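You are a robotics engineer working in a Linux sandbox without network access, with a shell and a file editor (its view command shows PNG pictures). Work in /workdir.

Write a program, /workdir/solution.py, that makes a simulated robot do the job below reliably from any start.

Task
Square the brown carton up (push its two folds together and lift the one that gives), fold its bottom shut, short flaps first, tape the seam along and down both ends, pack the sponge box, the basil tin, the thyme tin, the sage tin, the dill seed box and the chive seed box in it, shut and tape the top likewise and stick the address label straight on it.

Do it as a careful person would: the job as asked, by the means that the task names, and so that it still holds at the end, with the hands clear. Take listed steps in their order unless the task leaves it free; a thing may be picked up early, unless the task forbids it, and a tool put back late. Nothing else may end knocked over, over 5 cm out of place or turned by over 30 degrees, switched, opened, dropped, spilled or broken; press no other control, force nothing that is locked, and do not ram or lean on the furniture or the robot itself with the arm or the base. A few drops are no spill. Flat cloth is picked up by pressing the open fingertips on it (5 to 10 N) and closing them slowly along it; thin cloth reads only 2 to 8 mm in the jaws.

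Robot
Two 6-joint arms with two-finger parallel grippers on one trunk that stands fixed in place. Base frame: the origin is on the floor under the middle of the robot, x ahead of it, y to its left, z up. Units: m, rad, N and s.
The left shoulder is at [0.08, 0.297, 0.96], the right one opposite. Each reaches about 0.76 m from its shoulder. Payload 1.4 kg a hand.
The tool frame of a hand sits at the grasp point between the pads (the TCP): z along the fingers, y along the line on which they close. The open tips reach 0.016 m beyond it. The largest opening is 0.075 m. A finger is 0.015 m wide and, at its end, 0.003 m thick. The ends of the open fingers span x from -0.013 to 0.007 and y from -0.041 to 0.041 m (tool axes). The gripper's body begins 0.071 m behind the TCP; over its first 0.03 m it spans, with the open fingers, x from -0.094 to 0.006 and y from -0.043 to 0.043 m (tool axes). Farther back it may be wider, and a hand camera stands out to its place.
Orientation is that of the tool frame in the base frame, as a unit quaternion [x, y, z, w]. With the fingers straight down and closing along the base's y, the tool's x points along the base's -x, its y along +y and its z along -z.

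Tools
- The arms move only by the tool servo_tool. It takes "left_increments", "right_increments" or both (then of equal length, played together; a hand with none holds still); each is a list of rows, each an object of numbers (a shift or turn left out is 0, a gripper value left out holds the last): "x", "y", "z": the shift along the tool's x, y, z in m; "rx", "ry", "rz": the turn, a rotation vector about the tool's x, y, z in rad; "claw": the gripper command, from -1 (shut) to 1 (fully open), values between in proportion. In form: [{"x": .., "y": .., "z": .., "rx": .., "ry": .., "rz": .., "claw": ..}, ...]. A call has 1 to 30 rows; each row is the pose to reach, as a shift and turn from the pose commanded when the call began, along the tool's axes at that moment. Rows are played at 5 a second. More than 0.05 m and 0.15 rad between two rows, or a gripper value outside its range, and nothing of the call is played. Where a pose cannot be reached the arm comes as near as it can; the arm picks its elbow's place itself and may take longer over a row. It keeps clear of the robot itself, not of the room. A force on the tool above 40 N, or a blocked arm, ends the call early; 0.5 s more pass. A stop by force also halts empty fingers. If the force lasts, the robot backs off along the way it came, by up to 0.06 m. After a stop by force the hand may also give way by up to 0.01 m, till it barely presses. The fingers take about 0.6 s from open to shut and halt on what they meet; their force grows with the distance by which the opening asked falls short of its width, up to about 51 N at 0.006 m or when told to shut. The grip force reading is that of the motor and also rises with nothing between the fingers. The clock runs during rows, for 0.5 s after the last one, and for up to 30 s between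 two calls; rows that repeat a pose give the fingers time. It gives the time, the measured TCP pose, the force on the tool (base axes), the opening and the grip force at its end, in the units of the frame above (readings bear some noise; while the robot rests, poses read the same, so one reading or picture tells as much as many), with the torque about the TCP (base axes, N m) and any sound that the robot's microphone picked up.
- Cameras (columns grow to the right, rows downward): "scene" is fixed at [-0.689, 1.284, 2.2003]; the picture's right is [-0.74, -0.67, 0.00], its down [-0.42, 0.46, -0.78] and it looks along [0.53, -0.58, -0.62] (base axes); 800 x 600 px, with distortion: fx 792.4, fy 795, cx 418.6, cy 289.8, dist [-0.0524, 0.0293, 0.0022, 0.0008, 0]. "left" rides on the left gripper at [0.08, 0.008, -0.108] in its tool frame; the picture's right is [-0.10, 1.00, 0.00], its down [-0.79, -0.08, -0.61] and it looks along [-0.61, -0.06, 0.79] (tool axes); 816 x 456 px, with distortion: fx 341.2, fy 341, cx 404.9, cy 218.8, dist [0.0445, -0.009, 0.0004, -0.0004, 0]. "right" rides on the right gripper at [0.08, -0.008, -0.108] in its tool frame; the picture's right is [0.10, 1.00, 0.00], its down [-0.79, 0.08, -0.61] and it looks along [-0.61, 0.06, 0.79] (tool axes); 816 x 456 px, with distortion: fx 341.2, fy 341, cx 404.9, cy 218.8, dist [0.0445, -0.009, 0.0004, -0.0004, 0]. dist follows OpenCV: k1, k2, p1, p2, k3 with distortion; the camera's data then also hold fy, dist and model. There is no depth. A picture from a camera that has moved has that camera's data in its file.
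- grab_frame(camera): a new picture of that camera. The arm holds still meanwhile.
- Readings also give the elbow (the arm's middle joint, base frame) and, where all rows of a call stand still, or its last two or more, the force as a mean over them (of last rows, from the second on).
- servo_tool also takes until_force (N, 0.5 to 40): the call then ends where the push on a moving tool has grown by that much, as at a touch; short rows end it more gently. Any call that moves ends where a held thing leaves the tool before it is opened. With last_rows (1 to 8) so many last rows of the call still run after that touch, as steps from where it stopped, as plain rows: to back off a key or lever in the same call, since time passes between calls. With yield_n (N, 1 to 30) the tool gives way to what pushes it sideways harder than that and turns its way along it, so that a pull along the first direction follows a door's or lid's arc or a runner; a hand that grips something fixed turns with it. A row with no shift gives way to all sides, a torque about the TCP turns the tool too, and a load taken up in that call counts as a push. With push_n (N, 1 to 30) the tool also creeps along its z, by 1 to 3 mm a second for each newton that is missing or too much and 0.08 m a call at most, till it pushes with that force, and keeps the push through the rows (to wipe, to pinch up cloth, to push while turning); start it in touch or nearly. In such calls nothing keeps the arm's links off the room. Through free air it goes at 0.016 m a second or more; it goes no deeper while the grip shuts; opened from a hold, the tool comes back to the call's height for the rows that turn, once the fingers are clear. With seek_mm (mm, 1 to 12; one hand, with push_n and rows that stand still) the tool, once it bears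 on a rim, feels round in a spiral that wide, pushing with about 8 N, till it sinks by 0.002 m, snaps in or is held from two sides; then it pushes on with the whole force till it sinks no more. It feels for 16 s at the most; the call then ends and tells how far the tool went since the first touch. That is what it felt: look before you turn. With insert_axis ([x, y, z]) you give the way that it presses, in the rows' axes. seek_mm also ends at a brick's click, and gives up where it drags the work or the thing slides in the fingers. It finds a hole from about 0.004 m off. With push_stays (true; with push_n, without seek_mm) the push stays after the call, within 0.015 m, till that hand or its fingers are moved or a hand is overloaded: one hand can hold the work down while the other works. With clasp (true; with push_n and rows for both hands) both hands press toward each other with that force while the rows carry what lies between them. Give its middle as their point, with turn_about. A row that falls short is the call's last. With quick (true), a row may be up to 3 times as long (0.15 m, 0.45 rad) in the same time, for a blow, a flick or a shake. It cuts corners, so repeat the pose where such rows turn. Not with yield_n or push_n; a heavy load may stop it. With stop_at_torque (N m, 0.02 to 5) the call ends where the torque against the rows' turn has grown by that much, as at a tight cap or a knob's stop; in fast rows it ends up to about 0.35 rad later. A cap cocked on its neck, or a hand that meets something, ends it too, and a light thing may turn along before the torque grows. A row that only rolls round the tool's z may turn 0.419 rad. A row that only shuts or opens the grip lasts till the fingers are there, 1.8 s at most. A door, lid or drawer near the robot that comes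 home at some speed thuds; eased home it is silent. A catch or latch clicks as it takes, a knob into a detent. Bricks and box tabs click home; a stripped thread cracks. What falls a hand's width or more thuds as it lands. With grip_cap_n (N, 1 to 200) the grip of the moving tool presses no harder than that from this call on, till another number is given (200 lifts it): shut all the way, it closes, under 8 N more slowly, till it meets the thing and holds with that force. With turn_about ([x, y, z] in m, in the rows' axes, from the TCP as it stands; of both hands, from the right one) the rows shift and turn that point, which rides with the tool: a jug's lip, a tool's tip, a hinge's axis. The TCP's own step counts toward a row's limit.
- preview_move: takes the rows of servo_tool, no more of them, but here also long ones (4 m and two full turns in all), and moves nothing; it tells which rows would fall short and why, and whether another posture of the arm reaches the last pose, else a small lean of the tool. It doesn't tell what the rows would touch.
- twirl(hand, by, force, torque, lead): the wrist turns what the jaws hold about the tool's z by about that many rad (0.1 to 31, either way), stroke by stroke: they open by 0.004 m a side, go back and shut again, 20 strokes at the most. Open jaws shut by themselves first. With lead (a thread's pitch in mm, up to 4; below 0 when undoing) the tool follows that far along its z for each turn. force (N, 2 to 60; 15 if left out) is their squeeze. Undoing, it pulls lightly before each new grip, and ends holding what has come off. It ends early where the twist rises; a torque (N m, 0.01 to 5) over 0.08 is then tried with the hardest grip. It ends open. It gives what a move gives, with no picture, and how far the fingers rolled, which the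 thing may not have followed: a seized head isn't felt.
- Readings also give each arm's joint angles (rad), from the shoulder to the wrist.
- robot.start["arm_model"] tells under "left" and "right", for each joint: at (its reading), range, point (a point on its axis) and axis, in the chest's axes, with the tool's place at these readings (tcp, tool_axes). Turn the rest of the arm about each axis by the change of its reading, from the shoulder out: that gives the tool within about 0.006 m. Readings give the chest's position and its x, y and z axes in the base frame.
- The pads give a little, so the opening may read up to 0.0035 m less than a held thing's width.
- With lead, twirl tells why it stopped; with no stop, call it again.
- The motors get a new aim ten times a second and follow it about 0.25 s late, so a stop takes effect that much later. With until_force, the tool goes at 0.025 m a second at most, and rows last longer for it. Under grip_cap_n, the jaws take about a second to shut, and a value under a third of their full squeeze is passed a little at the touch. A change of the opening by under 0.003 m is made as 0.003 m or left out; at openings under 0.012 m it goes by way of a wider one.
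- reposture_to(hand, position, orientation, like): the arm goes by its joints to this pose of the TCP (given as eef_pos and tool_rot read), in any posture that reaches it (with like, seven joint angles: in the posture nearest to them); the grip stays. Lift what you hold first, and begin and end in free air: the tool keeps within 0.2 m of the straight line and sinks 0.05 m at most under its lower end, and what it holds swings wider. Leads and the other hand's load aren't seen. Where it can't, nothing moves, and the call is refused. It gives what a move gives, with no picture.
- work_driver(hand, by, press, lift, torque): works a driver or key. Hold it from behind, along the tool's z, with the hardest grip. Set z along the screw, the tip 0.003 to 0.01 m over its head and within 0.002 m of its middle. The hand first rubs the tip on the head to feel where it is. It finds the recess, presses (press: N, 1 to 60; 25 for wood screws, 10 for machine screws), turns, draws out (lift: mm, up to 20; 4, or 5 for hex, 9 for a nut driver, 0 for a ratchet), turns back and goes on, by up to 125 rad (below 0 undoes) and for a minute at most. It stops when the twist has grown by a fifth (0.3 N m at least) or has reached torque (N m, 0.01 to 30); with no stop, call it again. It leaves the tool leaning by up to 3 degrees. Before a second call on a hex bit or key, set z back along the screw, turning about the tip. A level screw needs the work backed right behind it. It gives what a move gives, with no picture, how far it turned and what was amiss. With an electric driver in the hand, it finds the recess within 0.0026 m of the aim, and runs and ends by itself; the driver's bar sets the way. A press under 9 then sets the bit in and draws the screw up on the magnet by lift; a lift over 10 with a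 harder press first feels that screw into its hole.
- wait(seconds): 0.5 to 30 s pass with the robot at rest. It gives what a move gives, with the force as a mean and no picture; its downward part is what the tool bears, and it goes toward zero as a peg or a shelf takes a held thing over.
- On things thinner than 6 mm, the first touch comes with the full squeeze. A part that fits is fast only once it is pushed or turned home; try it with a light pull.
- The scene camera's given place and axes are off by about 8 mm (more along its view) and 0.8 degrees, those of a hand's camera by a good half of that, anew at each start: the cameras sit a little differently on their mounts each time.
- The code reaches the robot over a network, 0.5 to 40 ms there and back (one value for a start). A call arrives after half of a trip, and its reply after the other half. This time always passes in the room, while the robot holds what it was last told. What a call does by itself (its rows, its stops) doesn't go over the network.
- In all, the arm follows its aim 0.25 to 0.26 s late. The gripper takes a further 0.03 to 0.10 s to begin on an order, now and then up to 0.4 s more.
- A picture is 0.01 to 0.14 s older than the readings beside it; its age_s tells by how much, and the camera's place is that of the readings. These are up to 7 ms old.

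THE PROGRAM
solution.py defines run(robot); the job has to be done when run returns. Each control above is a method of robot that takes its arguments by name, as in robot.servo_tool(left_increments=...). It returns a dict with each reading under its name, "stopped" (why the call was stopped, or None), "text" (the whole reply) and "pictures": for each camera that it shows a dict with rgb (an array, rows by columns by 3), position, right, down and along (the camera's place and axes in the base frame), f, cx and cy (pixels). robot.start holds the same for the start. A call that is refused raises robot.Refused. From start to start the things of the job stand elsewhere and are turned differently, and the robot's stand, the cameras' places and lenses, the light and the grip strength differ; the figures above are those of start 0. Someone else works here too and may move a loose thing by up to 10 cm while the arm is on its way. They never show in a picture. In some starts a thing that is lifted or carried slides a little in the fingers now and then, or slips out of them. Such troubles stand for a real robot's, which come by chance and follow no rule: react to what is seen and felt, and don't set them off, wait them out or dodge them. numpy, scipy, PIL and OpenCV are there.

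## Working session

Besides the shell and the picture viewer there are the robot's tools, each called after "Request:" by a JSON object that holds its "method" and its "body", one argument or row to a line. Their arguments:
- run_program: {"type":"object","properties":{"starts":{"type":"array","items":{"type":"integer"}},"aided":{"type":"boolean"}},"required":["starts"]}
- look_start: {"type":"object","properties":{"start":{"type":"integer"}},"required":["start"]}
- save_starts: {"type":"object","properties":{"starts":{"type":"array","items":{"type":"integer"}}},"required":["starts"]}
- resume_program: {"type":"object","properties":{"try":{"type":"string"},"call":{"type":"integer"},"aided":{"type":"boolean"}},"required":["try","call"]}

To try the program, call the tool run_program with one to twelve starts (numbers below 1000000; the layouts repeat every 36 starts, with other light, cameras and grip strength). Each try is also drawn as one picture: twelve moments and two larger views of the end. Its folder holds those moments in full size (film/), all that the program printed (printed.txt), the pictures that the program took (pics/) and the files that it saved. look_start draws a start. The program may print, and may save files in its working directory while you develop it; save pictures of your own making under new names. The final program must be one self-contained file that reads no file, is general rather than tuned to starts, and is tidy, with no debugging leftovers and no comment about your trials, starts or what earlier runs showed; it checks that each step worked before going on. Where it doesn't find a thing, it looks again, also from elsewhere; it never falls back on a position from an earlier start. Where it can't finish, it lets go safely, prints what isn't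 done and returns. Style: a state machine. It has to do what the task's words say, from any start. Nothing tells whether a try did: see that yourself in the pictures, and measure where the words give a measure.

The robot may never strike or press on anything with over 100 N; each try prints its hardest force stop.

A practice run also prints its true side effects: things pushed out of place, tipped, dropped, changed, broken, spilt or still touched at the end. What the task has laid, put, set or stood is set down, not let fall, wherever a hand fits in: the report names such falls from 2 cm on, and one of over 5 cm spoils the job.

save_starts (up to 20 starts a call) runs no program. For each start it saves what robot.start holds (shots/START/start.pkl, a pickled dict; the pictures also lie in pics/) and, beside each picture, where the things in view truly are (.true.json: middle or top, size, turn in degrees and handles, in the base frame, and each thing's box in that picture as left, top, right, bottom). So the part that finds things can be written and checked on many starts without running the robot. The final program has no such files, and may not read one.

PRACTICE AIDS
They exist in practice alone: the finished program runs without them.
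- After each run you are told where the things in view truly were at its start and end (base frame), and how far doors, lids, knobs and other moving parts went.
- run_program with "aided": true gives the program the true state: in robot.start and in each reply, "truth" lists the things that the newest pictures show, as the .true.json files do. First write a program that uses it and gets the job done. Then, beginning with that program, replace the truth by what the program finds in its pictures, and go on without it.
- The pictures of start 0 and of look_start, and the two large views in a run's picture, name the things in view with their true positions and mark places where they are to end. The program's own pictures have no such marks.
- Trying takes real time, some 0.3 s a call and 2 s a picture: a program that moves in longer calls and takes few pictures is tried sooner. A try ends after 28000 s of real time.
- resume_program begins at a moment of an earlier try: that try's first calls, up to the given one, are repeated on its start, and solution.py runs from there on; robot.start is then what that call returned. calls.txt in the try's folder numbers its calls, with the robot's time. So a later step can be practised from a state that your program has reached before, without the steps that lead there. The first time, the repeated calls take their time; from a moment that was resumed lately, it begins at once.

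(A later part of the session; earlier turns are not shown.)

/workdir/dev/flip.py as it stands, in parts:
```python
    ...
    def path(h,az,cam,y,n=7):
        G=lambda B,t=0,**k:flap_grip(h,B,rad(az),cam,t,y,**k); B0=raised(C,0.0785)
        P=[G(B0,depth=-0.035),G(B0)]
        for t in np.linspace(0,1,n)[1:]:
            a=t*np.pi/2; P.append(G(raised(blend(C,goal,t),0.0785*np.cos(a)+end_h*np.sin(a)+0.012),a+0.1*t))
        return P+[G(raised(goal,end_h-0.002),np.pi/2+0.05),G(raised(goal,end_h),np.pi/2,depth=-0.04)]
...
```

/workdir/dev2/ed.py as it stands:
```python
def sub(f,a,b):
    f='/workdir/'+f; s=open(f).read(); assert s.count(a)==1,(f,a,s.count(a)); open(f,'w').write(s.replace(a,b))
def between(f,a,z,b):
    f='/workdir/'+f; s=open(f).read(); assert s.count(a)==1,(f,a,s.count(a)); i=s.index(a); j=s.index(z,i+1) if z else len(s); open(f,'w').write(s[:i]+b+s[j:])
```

```bash
cd /workdir; wc -l src/*.py; ls dev2
```

```text
  137 src/a_geometry.py
  142 src/b_arms.py
  257 src/c_rig.py
  210 src/d_sight.py
  146 src/e_things.py
  278 src/e_zmodels.py
   74 src/f_eyes.py
  185 src/g_touches.py
  544 src/h_job.py
 1973 total
bg
cache.py
data.py
ed.py
err0.pkl
err16.pkl
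err18.pkl
err19.pkl
err2.pkl
err3.pkl
err5.pkl
err7.pkl
fk.sh
lab.py
last.sh
lg.sh
lk.py
mk.sh
odd.py
over.py
py
start
t1.py
tc.py
tcs.py
x1.py
x10.py
x11.py
x2.py
x3.py
x4.py
x5.py
x6.py
x7.py
x8.py
x9.py
```

```bash
cd /workdir; cat src/e_zmodels.py
```

```text
# ------------------------------------------------------------------ fitting shapes to pictures
# A shape is a list of convex solids and their poses, in a frame that stands on the table.

PRINT = 0.0001  # half the height of a solid that stands for a patch of colour


class Solid:
    """An upright prism: the planes of its faces, and points along its edges with the step from one to the next."""

    def __init__(self, outline, half_height):
        low, high = (np.c_[outline, np.full(len(outline), z)] for z in (-half_height, half_height))
        self.planes = np.unique(ConvexHull(np.r_[low, high]).equations.round(6), axis=0)
        points, steps = [], []
        for a, b in zip(np.r_[low, high, low], np.r_[np.roll(low, 1, 0), np.roll(high, 1, 0), high]):
            count = round(norm(b - a) / 0.008)
            points += [a + (b - a) * (k + 0.5) / count for k in range(count)]
            steps += [(b - a) / max(count, 1)] * count
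        self.points, self.steps = np.array(points), np.array(steps)
        self.printed = np.full(len(points), half_height == PRINT)


@functools.lru_cache(maxsize=None)
def block(x, y, z):
    return Solid(vec((-x, -y), (x, -y), (x, y), (-x, y)), z)


@functools.lru_cache(maxsize=None)
def drum(radius, z):
    angles = np.linspace(0, 2 * np.pi, min(32, int(radius / 0.0008)), endpoint=False)
    return Solid(radius * np.c_[np.cos(angles), np.sin(angles)], z)


def first_hits(shape, eye, rays):
    """At which multiple of its length each ray meets the shape or the table, and the surface's normal there."""
    depth, normals = np.where(rays[:, 2] < 0, (TABLE - 0.001 - eye[2]) / np.minimum(rays[:, 2], -1e-9), 1e9), np.tile(Z, (len(rays), 1))
    for solid, T in shape:
        faces = solid.planes[:, :3] @ T[:3, :3].T
        toward = rays @ faces.T
        crossing = -(faces @ (eye - T[:3, 3]) + solid.planes[:, 3]) / np.where(toward == 0, 1e-12, toward)
        entries = np.where(toward < 0, crossing, -np.inf)
        entry = entries.max(1)
        hit = (entry > 0) & (entry < depth) & (entry < np.where(toward < 0, np.inf, crossing).min(1))
        depth[hit], normals[hit] = entry[hit], faces[entries[hit].argmax(1)]
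    return depth, normals


def edge_points(shape):
    """Points on the edges of a shape, and the next point after each."""
    return np.concatenate([apply(T, [solid.points, solid.points + solid.steps]) for solid, T in shape], axis=1)


def showing(shape, points, printed, view):
    """Which of these edge points a view shows as an edge."""
    eye = view.pose[:3, 3]
    rays = points[0] - eye
    length, aside = norm(rays, axis=1), np.cross(rays, points[1] - points[0])
    aside *= (1.2 / view.lens[0, 0] * length / (norm(aside, axis=1) + 1e-12))[:, None]
    seen = np.flatnonzero((1 - first_hits(shape, eye, rays)[0]) * length < 0.001)
    both = rays[seen] + aside[seen], rays[seen] - aside[seen]
    (depth, normals), (depth2, normals2) = (first_hits(shape, eye, side) for side in both)
    step = ((both[0] * depth[:, None] - both[1] * depth2[:, None]) * normals).sum(1)
    return seen[((normals * normals2).sum(1) < 0.9) | (np.abs(step) > 0.002) | printed[seen]]


def in_picture(view, points):
    """Edge points' pixels, their edges' normals and direction numbers, and the length that each stands for."""
    pixels, ahead = view.project(points)
    along = ahead - pixels
    angle = np.arctan2(along[..., 0], -along[..., 1])
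    return (pixels, np.stack([np.cos(angle), np.sin(angle)], -1), np.rint(angle * BINS / np.pi).astype(int) % BINS,
            np.minimum(norm(along, axis=-1), 12))


def lookup(maps, directions, pixels):
    column, row = (np.clip(np.rint(pixels[..., k]), 0, maps.shape[-1 - k] - 1).astype(int) for k in (0, 1))
    return maps[directions, row, column]


class Fit:
    """A model, which is a function from values to a shape, laid over some views."""

    def __init__(self, model, values, views):
        self.model, self.values, self.views, self.only = model, np.array(values, float), views, only
        shape = model(self.values)
        self.points = edge_points(shape)
        printed = np.concatenate([solid.printed for solid, _ in shape])
        self.seen = [showing(shape, self.points, printed, view) for view in views]

    def support(self, points=None, width=1.3):
        """How many pixels of the model's edges the pictures bear out."""
        total, points = 0, self.points if points is None else points
        for view, seen in zip(self.views, self.seen):
            pixels, _, directions, lengths = in_picture(view, points[..., seen, :])
            total += (lookup(view.evidence(width), directions, pixels) * lengths).sum(-1) / 100
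        return total

    def score(self):
        return self.support()

    def extent(self):
        """How many pixels of the model's edges are in sight."""
        sights = [in_picture(view, self.points[:, seen]) for view, seen in zip(self.views, self.seen)]
        return sum(lookup(view.free[None], 0, sight[0]) @ sight[3] for view, sight in zip(self.views, sights))

    @property
    def share(self):
        return self.score / (self.extent + 50)

    @property
    def merit(self):
        """Edges that the pictures should show and don't count against a fit."""
        return self.score - 0.17 * self.extent

    def at(self, values):
        return Fit(self.model, values, self.views)

    def swept(self, reach, turn, count, width=4):
        """The likeliest places within reach for a model whose first values are x, y and yaw."""
        pivot = self.points[0].mean(0) * (1, 1, 0)
        size = norm((self.points[0] - pivot)[:, :2], axis=1).max()
        pitch = 0.0045 * width * np.median([norm(view.pose[:3, 3] - self.points[0].mean(0)) for view in self.views])
        steps = [step * np.arange(-(span // step), span // step + 1) for span, step in ((reach, pitch), (reach, pitch), (turn, 1.4 * pitch / size))]
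        shifts = grid(steps[0], steps[1], [0])
        few = copy.copy(self)
        used = np.unique(np.concatenate([seen[::3] for seen in self.seen]))
        few.seen = [np.flatnonzero(np.isin(used, seen[::3])) for seen in self.seen]
        turned = [(self.points[:, None, used] - pivot) @ Rz(a).T + pivot for a in steps[2]]
        scores = np.stack([few.support(points + shifts[:, None], width) for points in turned], -1).reshape(tuple(map(len, steps)))
        peaks = np.argwhere(scores == maximum_filter(scores, 3))
        fits = []
        for i, j, k in peaks[np.argsort(-scores[tuple(peaks.T)])[:count]]:
            place = Rz(steps[2][k]) @ (vec(*self.values[:2], 0) - pivot) + pivot
            fits.append(self.at([place[0] + steps[0][i], place[1] + steps[1][j], self.values[2] + steps[2][k], *self.values[3:]]))
        return fits

    def scanned(self, index, choices, margin):
        """The fit with one of its values changed to the best of some choices, if that is better by a margin."""
        def part(choice):
            return Fit(self.model, np.r_[self.values[:index], choice, self.values[index + 1:]], self.views)

        fit = max(map(part, choices), key=lambda fit: fit.support(width=2) - 0.2 * fit.extent)
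        fit = best(map(part, fit.values[index] + np.linspace(-0.5, 0.5, 5) * (choices[1] - choices[0])))
        return fit if fit.merit > self.merit + margin else self

    def polished(self, sizes, reaches=(7, 4, 3, 2)):
        """Draw the model's edges onto the nearest ones in the pictures; sizes tell how unsure the values are."""
        fit, sizes = self, np.array(sizes, float)
        for reach in reaches:
            moved = np.array([edge_points(self.model(fit.values + 0.01 * change))[0] for change in np.diag(sizes)])
            offsets, slopes, misses, weights = np.arange(-reach, reach + 0.1, 0.5), [], [], []
            for view, seen in zip(fit.views, fit.seen):
                pixels, normals, directions, lengths = in_picture(view, fit.points[:, seen])
                distance = lookup(view.edge_distance, directions[:, None], pixels[:, None] + offsets[:, None] * normals[:, None])
                pull = (distance <= 2) * np.exp(-2 * (offsets / reach) ** 2)
                pull = pull * (np.abs(offsets - offsets[pull.argmax(1)][:, None]) <= 1)
                misses.append(pull @ offsets / (pull.sum(1) + 1e-9))
                weights.append(lengths / 30 * pull.any(1))
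                slopes.append(((view.project(moved[:, seen]) - pixels) * normals).sum(-1).T / 0.01)
            slopes, misses, weights = map(np.concatenate, (slopes, misses, weights))
            change = np.zeros(len(sizes))
            for _ in range(5):
                weighted = slopes.T * weights / (1 + ((misses - slopes @ change) * 3 / reach) ** 2)
                change = np.linalg.solve(weighted @ slopes + np.eye(len(sizes)), weighted @ misses)
            fit = fit.at(fit.values + change * sizes)
        return fit

    def refined(self, sizes):
        """Polish the fit, and see if it has not caught on edges that run close by the right ones."""
        fit = self.polished(sizes)
        return best([fit] + [other.polished(sizes, (3, 2, 2)) for other in fit.swept(0.014, 0, 2, width=1.3)])


def placed(values):
    """A model's first values are x, y, yaw and how much too high it seems to be."""
    return standing_at(*values[:3], TABLE + values[3])


def best(fits):
    return max(fits, key=lambda fit: fit.merit)


# The carton's body has z along its walls toward its bottom; its turn about y, and its middle's height, in each lie.
LIES = {Lie.TUBE: (-90, None), Lie.BOTTOM_UP: (0, 0.126), Lie.ON_SIDE: (90, WALL), Lie.UPRIGHT: (180, 0.0525)}


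def carton_shape(lie, values):
    """The four upper flaps, the walls and the other flaps, from its place, opening and upper flaps' angles."""
    turn, height = LIES[lie]
    over = (WALL - BOARD) * vec(np.sin(values[4]), -np.cos(values[4]), 0)
    body = placed(values) @ pose((0, over[1], BOARD + over[0]) if lie is Lie.TUBE else Z * height, Ry(rad(turn)))
    along = Y * (END - BOARD)
    ring = [over - along, over + along, along - over, -along - over]
    upper, others = [], []
    for k in (2, 1, 0, 3) if lie is Lie.UPRIGHT else range(4):
        a, b, short = ring[k], ring[(k + 1) % 4], k % 2
        wall = body @ pose((a + b) / 2, Rz(np.arctan2(*(b - a)[1::-1]) - np.pi / 2)) @ pose(X * BOARD / 2)
        half = (WALL if short else END) - BOARD
        others.append((block(BOARD / 2, half, 0.0505 - short * BOARD), wall))
        for top in (False, True):
            is_upper = top == (lie is Lie.UPRIGHT)
            shut = not top and lie in (Lie.ON_SIDE, Lie.UPRIGHT)
            angle = np.pi / 2 if shut else values[5 + len(upper)] if is_upper else 0
            hinge = wall @ pose(R=Rx(np.pi * top)) @ pose(Z * (0.0505 - short * BOARD), Ry(-angle))
            (upper if is_upper else others).append((block(BOARD / 2, half - 0.002, FLAP / 2), hinge @ pose(Z * FLAP / 2)))
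    return upper + others



def carton_fit(carton, views):
    values = np.r_[carton.place[:2, 3], yaw_of(carton.place), 0, carton.opening, carton.flaps]
    return Fit(functools.partial(carton_shape, carton.lie), values, views)


def carton_in(views, guesses, reach):
    """The best fit within reach of the guesses, with the flaps that stand free set as they are seen."""
    def sizes(fit):
        loose = fit.model.args[0] in (Lie.BOTTOM_UP, Lie.UPRIGHT)
        short = loose and fit.values[5::2].min() < rad(40)
        return np.r_[0.01, 0.01, 0.05, 0.002, 0.04, 1e-6 + 0.1 * vec(loose, short, loose, short)]

    fits = [fit for guess in guesses for fit in carton_fit(guess, views).swept(reach, 0.15 + 4 * reach, 4)]
    fit = best(fit.polished(sizes(fit)) for fit in fits)
    if fit.model.args[0] is Lie.TUBE:
        fit = fit.scanned(4, rad(range(2, 130, 4)), 0)
    for flap in (0, 2, 1, 3) * (sizes(fit)[5] > 0.01):
        fit = fit.scanned(5 + flap, rad(range(-12, 105 if flap % 2 else 91, 6)), 15)
    return fit.refined(sizes(fit))


def rigid(parts):
    return lambda values: [(solid, placed(values) @ T) for solid, T in parts]


def spotted(views, spots, middle, reach, yaws=(0,), count=1):
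    """The likeliest x, y and yaw near a middle for a thing that has spots, each given as its tint and its place over the table."""
    cell = 0.004
    steps = np.arange(-1, 1, cell / (reach + 0.13)) * (reach + 0.13)
    cells, scores = grid(steps + middle[0], steps + middle[1], [TABLE]), 0
    for tint, place in spots:
        pixels = [view.project(cells + Z * place[2]) for view in views]
        votes = sum(lookup(view.likeness(tint)[None], 0, at) / 100 for view, at in zip(views, pixels))
        sights = sum(lookup(view.free[None], 0, at) for view, at in zip(views, pixels))
        votes = np.sqrt(cv2.GaussianBlur((votes / (sights + 0.3)).reshape(len(steps), -1), (0, 0), 0.014 / cell))
        scores += np.array([np.roll(votes, -np.rint(Rz(yaw) @ place / cell).astype(int)[:2], (0, 1)) for yaw in yaws])
    scores *= np.hypot(*np.meshgrid(steps, steps)) < reach
    peaks = np.argwhere(scores == maximum_filter(scores, 7))
    peaks = peaks[np.argsort(-scores[tuple(peaks.T)])[:count]]
    return [vec(middle[0] + steps[i], middle[1] + steps[j], yaws[k]) for k, i, j in peaks if scores[k, i, j] > 0.2 * len(spots)]


GREEN = (-0.41, -0.41)
GUN_PARTS = [(drum(0.0545, 0.024), pose((0.034, 0.0095, 0))), (drum(0.038, PRINT), pose((0.034, 0.0095, 0.024))),
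             (block(0.063, 0.0105, 0.0135), pose((-0.0925, -0.017, 0.002))), (drum(0.011, 0.024), pose(ROLLER))]
GUN_SPOTS = [(GREEN, vec(0.034, 0.0105, 0.06)), (GREEN, vec(-0.05, -0.017, 0.045)), (GREEN, vec(-0.11, -0.017, 0.045))]
POSTER_PARTS = [(block(0.001, 0.21, 0.15), pose(R=Ry(rad(30))) @ pose(Z * 0.15))]


def ware_parts(ware, base):
    """A ware and the print on its top."""
    middle, top = (pose(Z * (base + ware.size[2] * part)) for part in (0.5, 1))
    if ware.round:
        return [(drum(*ware.size[1:] / 2), middle), (drum(0.0178, PRINT), top), (drum(0.0217, PRINT), top)]
    short, long = np.sort(ware.size[:2] / 2)
    return [(block(*ware.size / 2), middle),
            (block(0.885 * long, 0.62 * short, PRINT), top @ pose(R=Rz(np.pi / 2 * ware.size[:2].argmax())) @ pose(Y * 0.24 * short))]


def ware_in(views, ware, near, reach, tray):
    fits = []
    for x, y, _ in spotted(views, [(ware.tint, Z * (0.009 + 0.7 * ware.size[2]))], near, reach, count=2):
        for base in {0.009 * (box_distance(vec((x, y, TRAY_TOP)), tray, TRAY)[0] < rim) for rim in (0.0001, 0.02)}:
            model = rigid(ware_parts(ware, base))
            for yaw in [0] if ware.round else rad(range(0, 360, 45)):
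                fits += Fit(model, (x, y, yaw, 0), views).swept(0.03, 0 if ware.round else 0.45, 3)
    sizes = 0.005, 0.005, 0.1, 0.002
    return [fit.refined(sizes) for fit in sorted((fit.polished(sizes) for fit in fits), key=lambda fit: -fit.merit)[:6]]
```

```bash
cd /workdir; python - <<'E'
import sys; sys.path.insert(0,'dev2')
from ed import sub
sub('src/e_zmodels.py',"self.model, self.values, self.views, self.only = model, np.array(values, float), views, only","self.model, self.values, self.views = model, np.array(values, float), views")
sub('src/e_zmodels.py',"    return upper + others\n\n\n\n","    return upper + others\n\n\n")
E
cat dev2/tc.py dev2/tcs.py; cat dev2/data.py; rm -f /tmp/tc*.pkl; dev2/bg /tmp/tc0.log dev2/py dev2/tc.py 0 4;  dev2/bg /tmp/tc1.log dev2/py dev2/tc.py 1 4
```

```text
from data import *
fs=[f for r in ('091','088','086') for f in files(r,'carton')]; step=int(sys.argv[2]); out=[]
for f in fs[int(sys.argv[1])::step]:
    d=load(f); c=carton_of(d['carton']); t0=time.process_time(); gs=[carton_of(g) for g in d['guesses']]
    x=carton_in(d['views'],gs,0.04); lie=x.model.args[0]; e=x.values-cvals(c)
    tr=cfit(c,d['views']).polished(SIZES*np.r_[1,1,1,1,1,[1e-4]*4])
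    out.append(dict(f=f,name=d['name'],lie=lie.name,true=c.lie.name,values=x.values,tv=cvals(c),share=x.share,merit=x.merit,extent=x.extent,tshare=tr.share,tmerit=tr.merit,guess=cvals(gs[0]),t=time.process_time()-t0))
    pickle.dump(out,open(f'/tmp/tc{sys.argv[1]}.pkl','wb'))
import pickle,glob,numpy as np,sys
np.set_printoptions(precision=2,suppress=True,linewidth=200); deg=np.degrees
R=sorted((r for f in glob.glob('/tmp/tc*.pkl') for r in pickle.load(open(f,'rb'))),key=lambda r:r['name']); print(len(R),'time',np.mean([r['t'] for r in R]))
for lie in ('TUBE','BOTTOM_UP','ON_SIDE','UPRIGHT'):
    S=[r for r in R if r['true']==lie]
    if not S: continue
    E=np.array([(r['values']-r['tv'])*np.r_[1e3,1e3,57.3,1e3,[57.3]*5] for r in S]); print(lie,len(S),'med',np.median(E,0),'mad',np.median(np.abs(E-np.median(E,0)),0),'share',np.percentile([r['share'] for r in S],(0,10,50,90)))
    for r,e in zip(S,E):
        if r['lie']!=lie or np.hypot(*e[:2])>7 or abs(e[2])>2.5 or abs(e[4])>4 or np.abs(e[5:]).max()>7 or r['share']<0.33:
            print('  ',r['name'],r['lie'][:4],e[:5].round().astype(int),deg(r['values'][5:]).round().astype(int),deg(r['tv'][4:]).round().astype(int),'g',deg(r['guess'][4:]).round().astype(int),'sh %.2f/%.2f m %.0f/%.0f'%(r['share'],r['tshare'],r['merit'],r['tmerit']))
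"""offline access to recorded looks"""
import sys,glob,pickle,os,importlib,time
os.environ.setdefault('OMP_NUM_THREADS','1'); os.environ.setdefault('OPENBLAS_NUM_THREADS','1')
sys.path.insert(0,'/workdir'); sys.path.insert(0,'/workdir/dev')
src=''.join(open(f).read() for f in sorted(glob.glob('/workdir/src/[a-z]_*.py')))
open('/tmp/srcall.py','w').write(src); exec(compile(src,'/tmp/srcall.py','exec'),globals())
np.set_printoptions(precision=4,suppress=True,linewidth=200)
def thaw(d):
    v=View(dict(rgb=cv2.imdecode(d['png'],1),f=d['lens'][0,0],fy=d['lens'][1,1],cx=d['lens'][0,2],cy=d['lens'][1,2],dist=d['dist']),d['hand'],d['q'],np.zeros(15),d['opening'],d['other_arm']); v.pose=d['pose']; return v
def files(run,kind='*'): return sorted(glob.glob(f'/workdir/runs/{run}*/look*_{kind}.pkl'))
def load(f):
    d=pickle.load(open(f,'rb')); d['views']=[thaw(v) for v in d['views']]; d['name']=f.split('/')[-2].replace('start','')+':'+f.split('look')[-1][:3]
    if int(d['name'][:3])<92:
        dz=-1e-3*DZ.get(start_of(d),-4)
        for v in d['views']: v.pose=raised(v.pose,dz)
        d['at']={h:raised(T,dz) for h,T in d['at'].items()}
        if 'marks' in d: d['marks']=d['marks']+Z*dz
    return d
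DZ={16:-4.2,18:-2.2,19:-2.4,3:-7.1,2:-2.6,5:-4.3,7:-4.5,0:-3.5}
def carton_of(c): return Carton(c[0],Lie[c[1]],c[2],c[3])
def bright(im,g=0.7): return (255*(im/255.)**g).astype('uint8')
def show(ims,cols=2,scale=1.0):
    ims=[cv2.resize(i,None,fx=scale,fy=scale,interpolation=cv2.INTER_AREA) for i in ims]; h=max(i.shape[0] for i in ims); w=max(i.shape[1] for i in ims); cols=min(cols,len(ims))
    W=np.zeros((h*((len(ims)+cols-1)//cols),w*cols,3),'uint8')
    for k,i in enumerate(ims): W[k//cols*h:k//cols*h+i.shape[0],k%cols*w:k%cols*w+i.shape[1]]=i if i.ndim==3 else i[...,None]
    cv2.imwrite('/tmp/m.png',W[...,::-1])
def ortho(v,z=TABLE,x=(0.15,0.85),y=(-0.8,0.75),res=0.002):
    xs=np.arange(x[1],x[0],-res); ys=np.arange(y[1],y[0],-res); P=np.stack([*np.meshgrid(xs,ys,indexing='ij'),np.full((len(xs),len(ys)),z)],-1)
    return cv2.remap(v.rgb,v.project(P).astype('float32'),None,cv2.INTER_LINEAR)
def start_of(d): return int(d['name'].split('_')[1].split(':')[0])
def station_of(start):
    from lay import layout
    L=layout(start)['address label']; return standing_at(*L['centre'][:2],rad(L['yaw']+90),GUN_HEIGHT)@pose((0.005,0.137,0))
def cvals(c): return np.r_[c.place[:2,3],yaw_of(c.place),0,c.opening,c.flaps]
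def overlay(fit,k,edges=False,crop=True,zoom=1):
    v=fit.views[k]; im=bright(v.rgb).copy(); im[~v.free]//=2
    if edges: im[v.edge_distance.min(0)==0]=(0,0,255)
    px,n,b,l=in_picture(v,fit.points[:,fit.seen[k]]); ev=lookup(v.evidence(1.3),b,px); ok=lookup(v.free[None],0,px)
    im=cv2.resize(im,None,fx=zoom,fy=zoom,interpolation=cv2.INTER_CUBIC)
    for p,e in zip(px[ok],ev[ok]): cv2.circle(im,tuple((((p+.5)*zoom-.5)*8).round().astype(int)),8,(0,255,0) if e>30 else (255,0,0),-1,cv2.LINE_AA,3)
    if crop and ok.any():
        lo=np.maximum(px[ok].min(0)*zoom-15,0).astype(int); hi=(px[ok].max(0)*zoom+15).astype(int); im=im[lo[1]:hi[1],lo[0]:hi[0]]
    return np.ascontiguousarray(im)
SIZES=np.r_[0.01,0.01,0.05,0.002,0.03,[0.1]*4]
import hashlib,inspect
_sharp=sharp_edges; _key=hashlib.md5(src[src.index('def edge_filter'):src.index('class View')].encode()).hexdigest()[:6]; os.makedirs('/tmp/ec',exist_ok=True)
def sharp_edges(rgb):
    f='/tmp/ec/'+_key+hashlib.md5(rgb[::7,::7].tobytes()).hexdigest()[:16]+'.png'
    if not os.path.exists(f): cv2.imwrite(f+'t.png',sum(e.astype('uint16')<<k for k,e in enumerate(_sharp(rgb)))); os.rename(f+'t.png',f)
    m=cv2.imread(f,-1); return [(m>>k)&1>0 for k in range(BINS)]
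def cfit(c,views): return Fit(functools.partial(carton_shape,c.lie),cvals(c),views)
def ware_truth(d,w):
    t=d['truth'].get(w.name); return t and standing_at(*t['centre'][:2],rad(t['yaw']+90*(w.name[0]=='c')),t['centre'][2])
def surveys():
    seen={}
    for r in ('082','084','085','086','088','091'):
        for f in files(r,'survey'): seen[f.split('start')[1].split('/')[0]+('' if r!='091' else 'b')]=f
    return list(seen.values())
```

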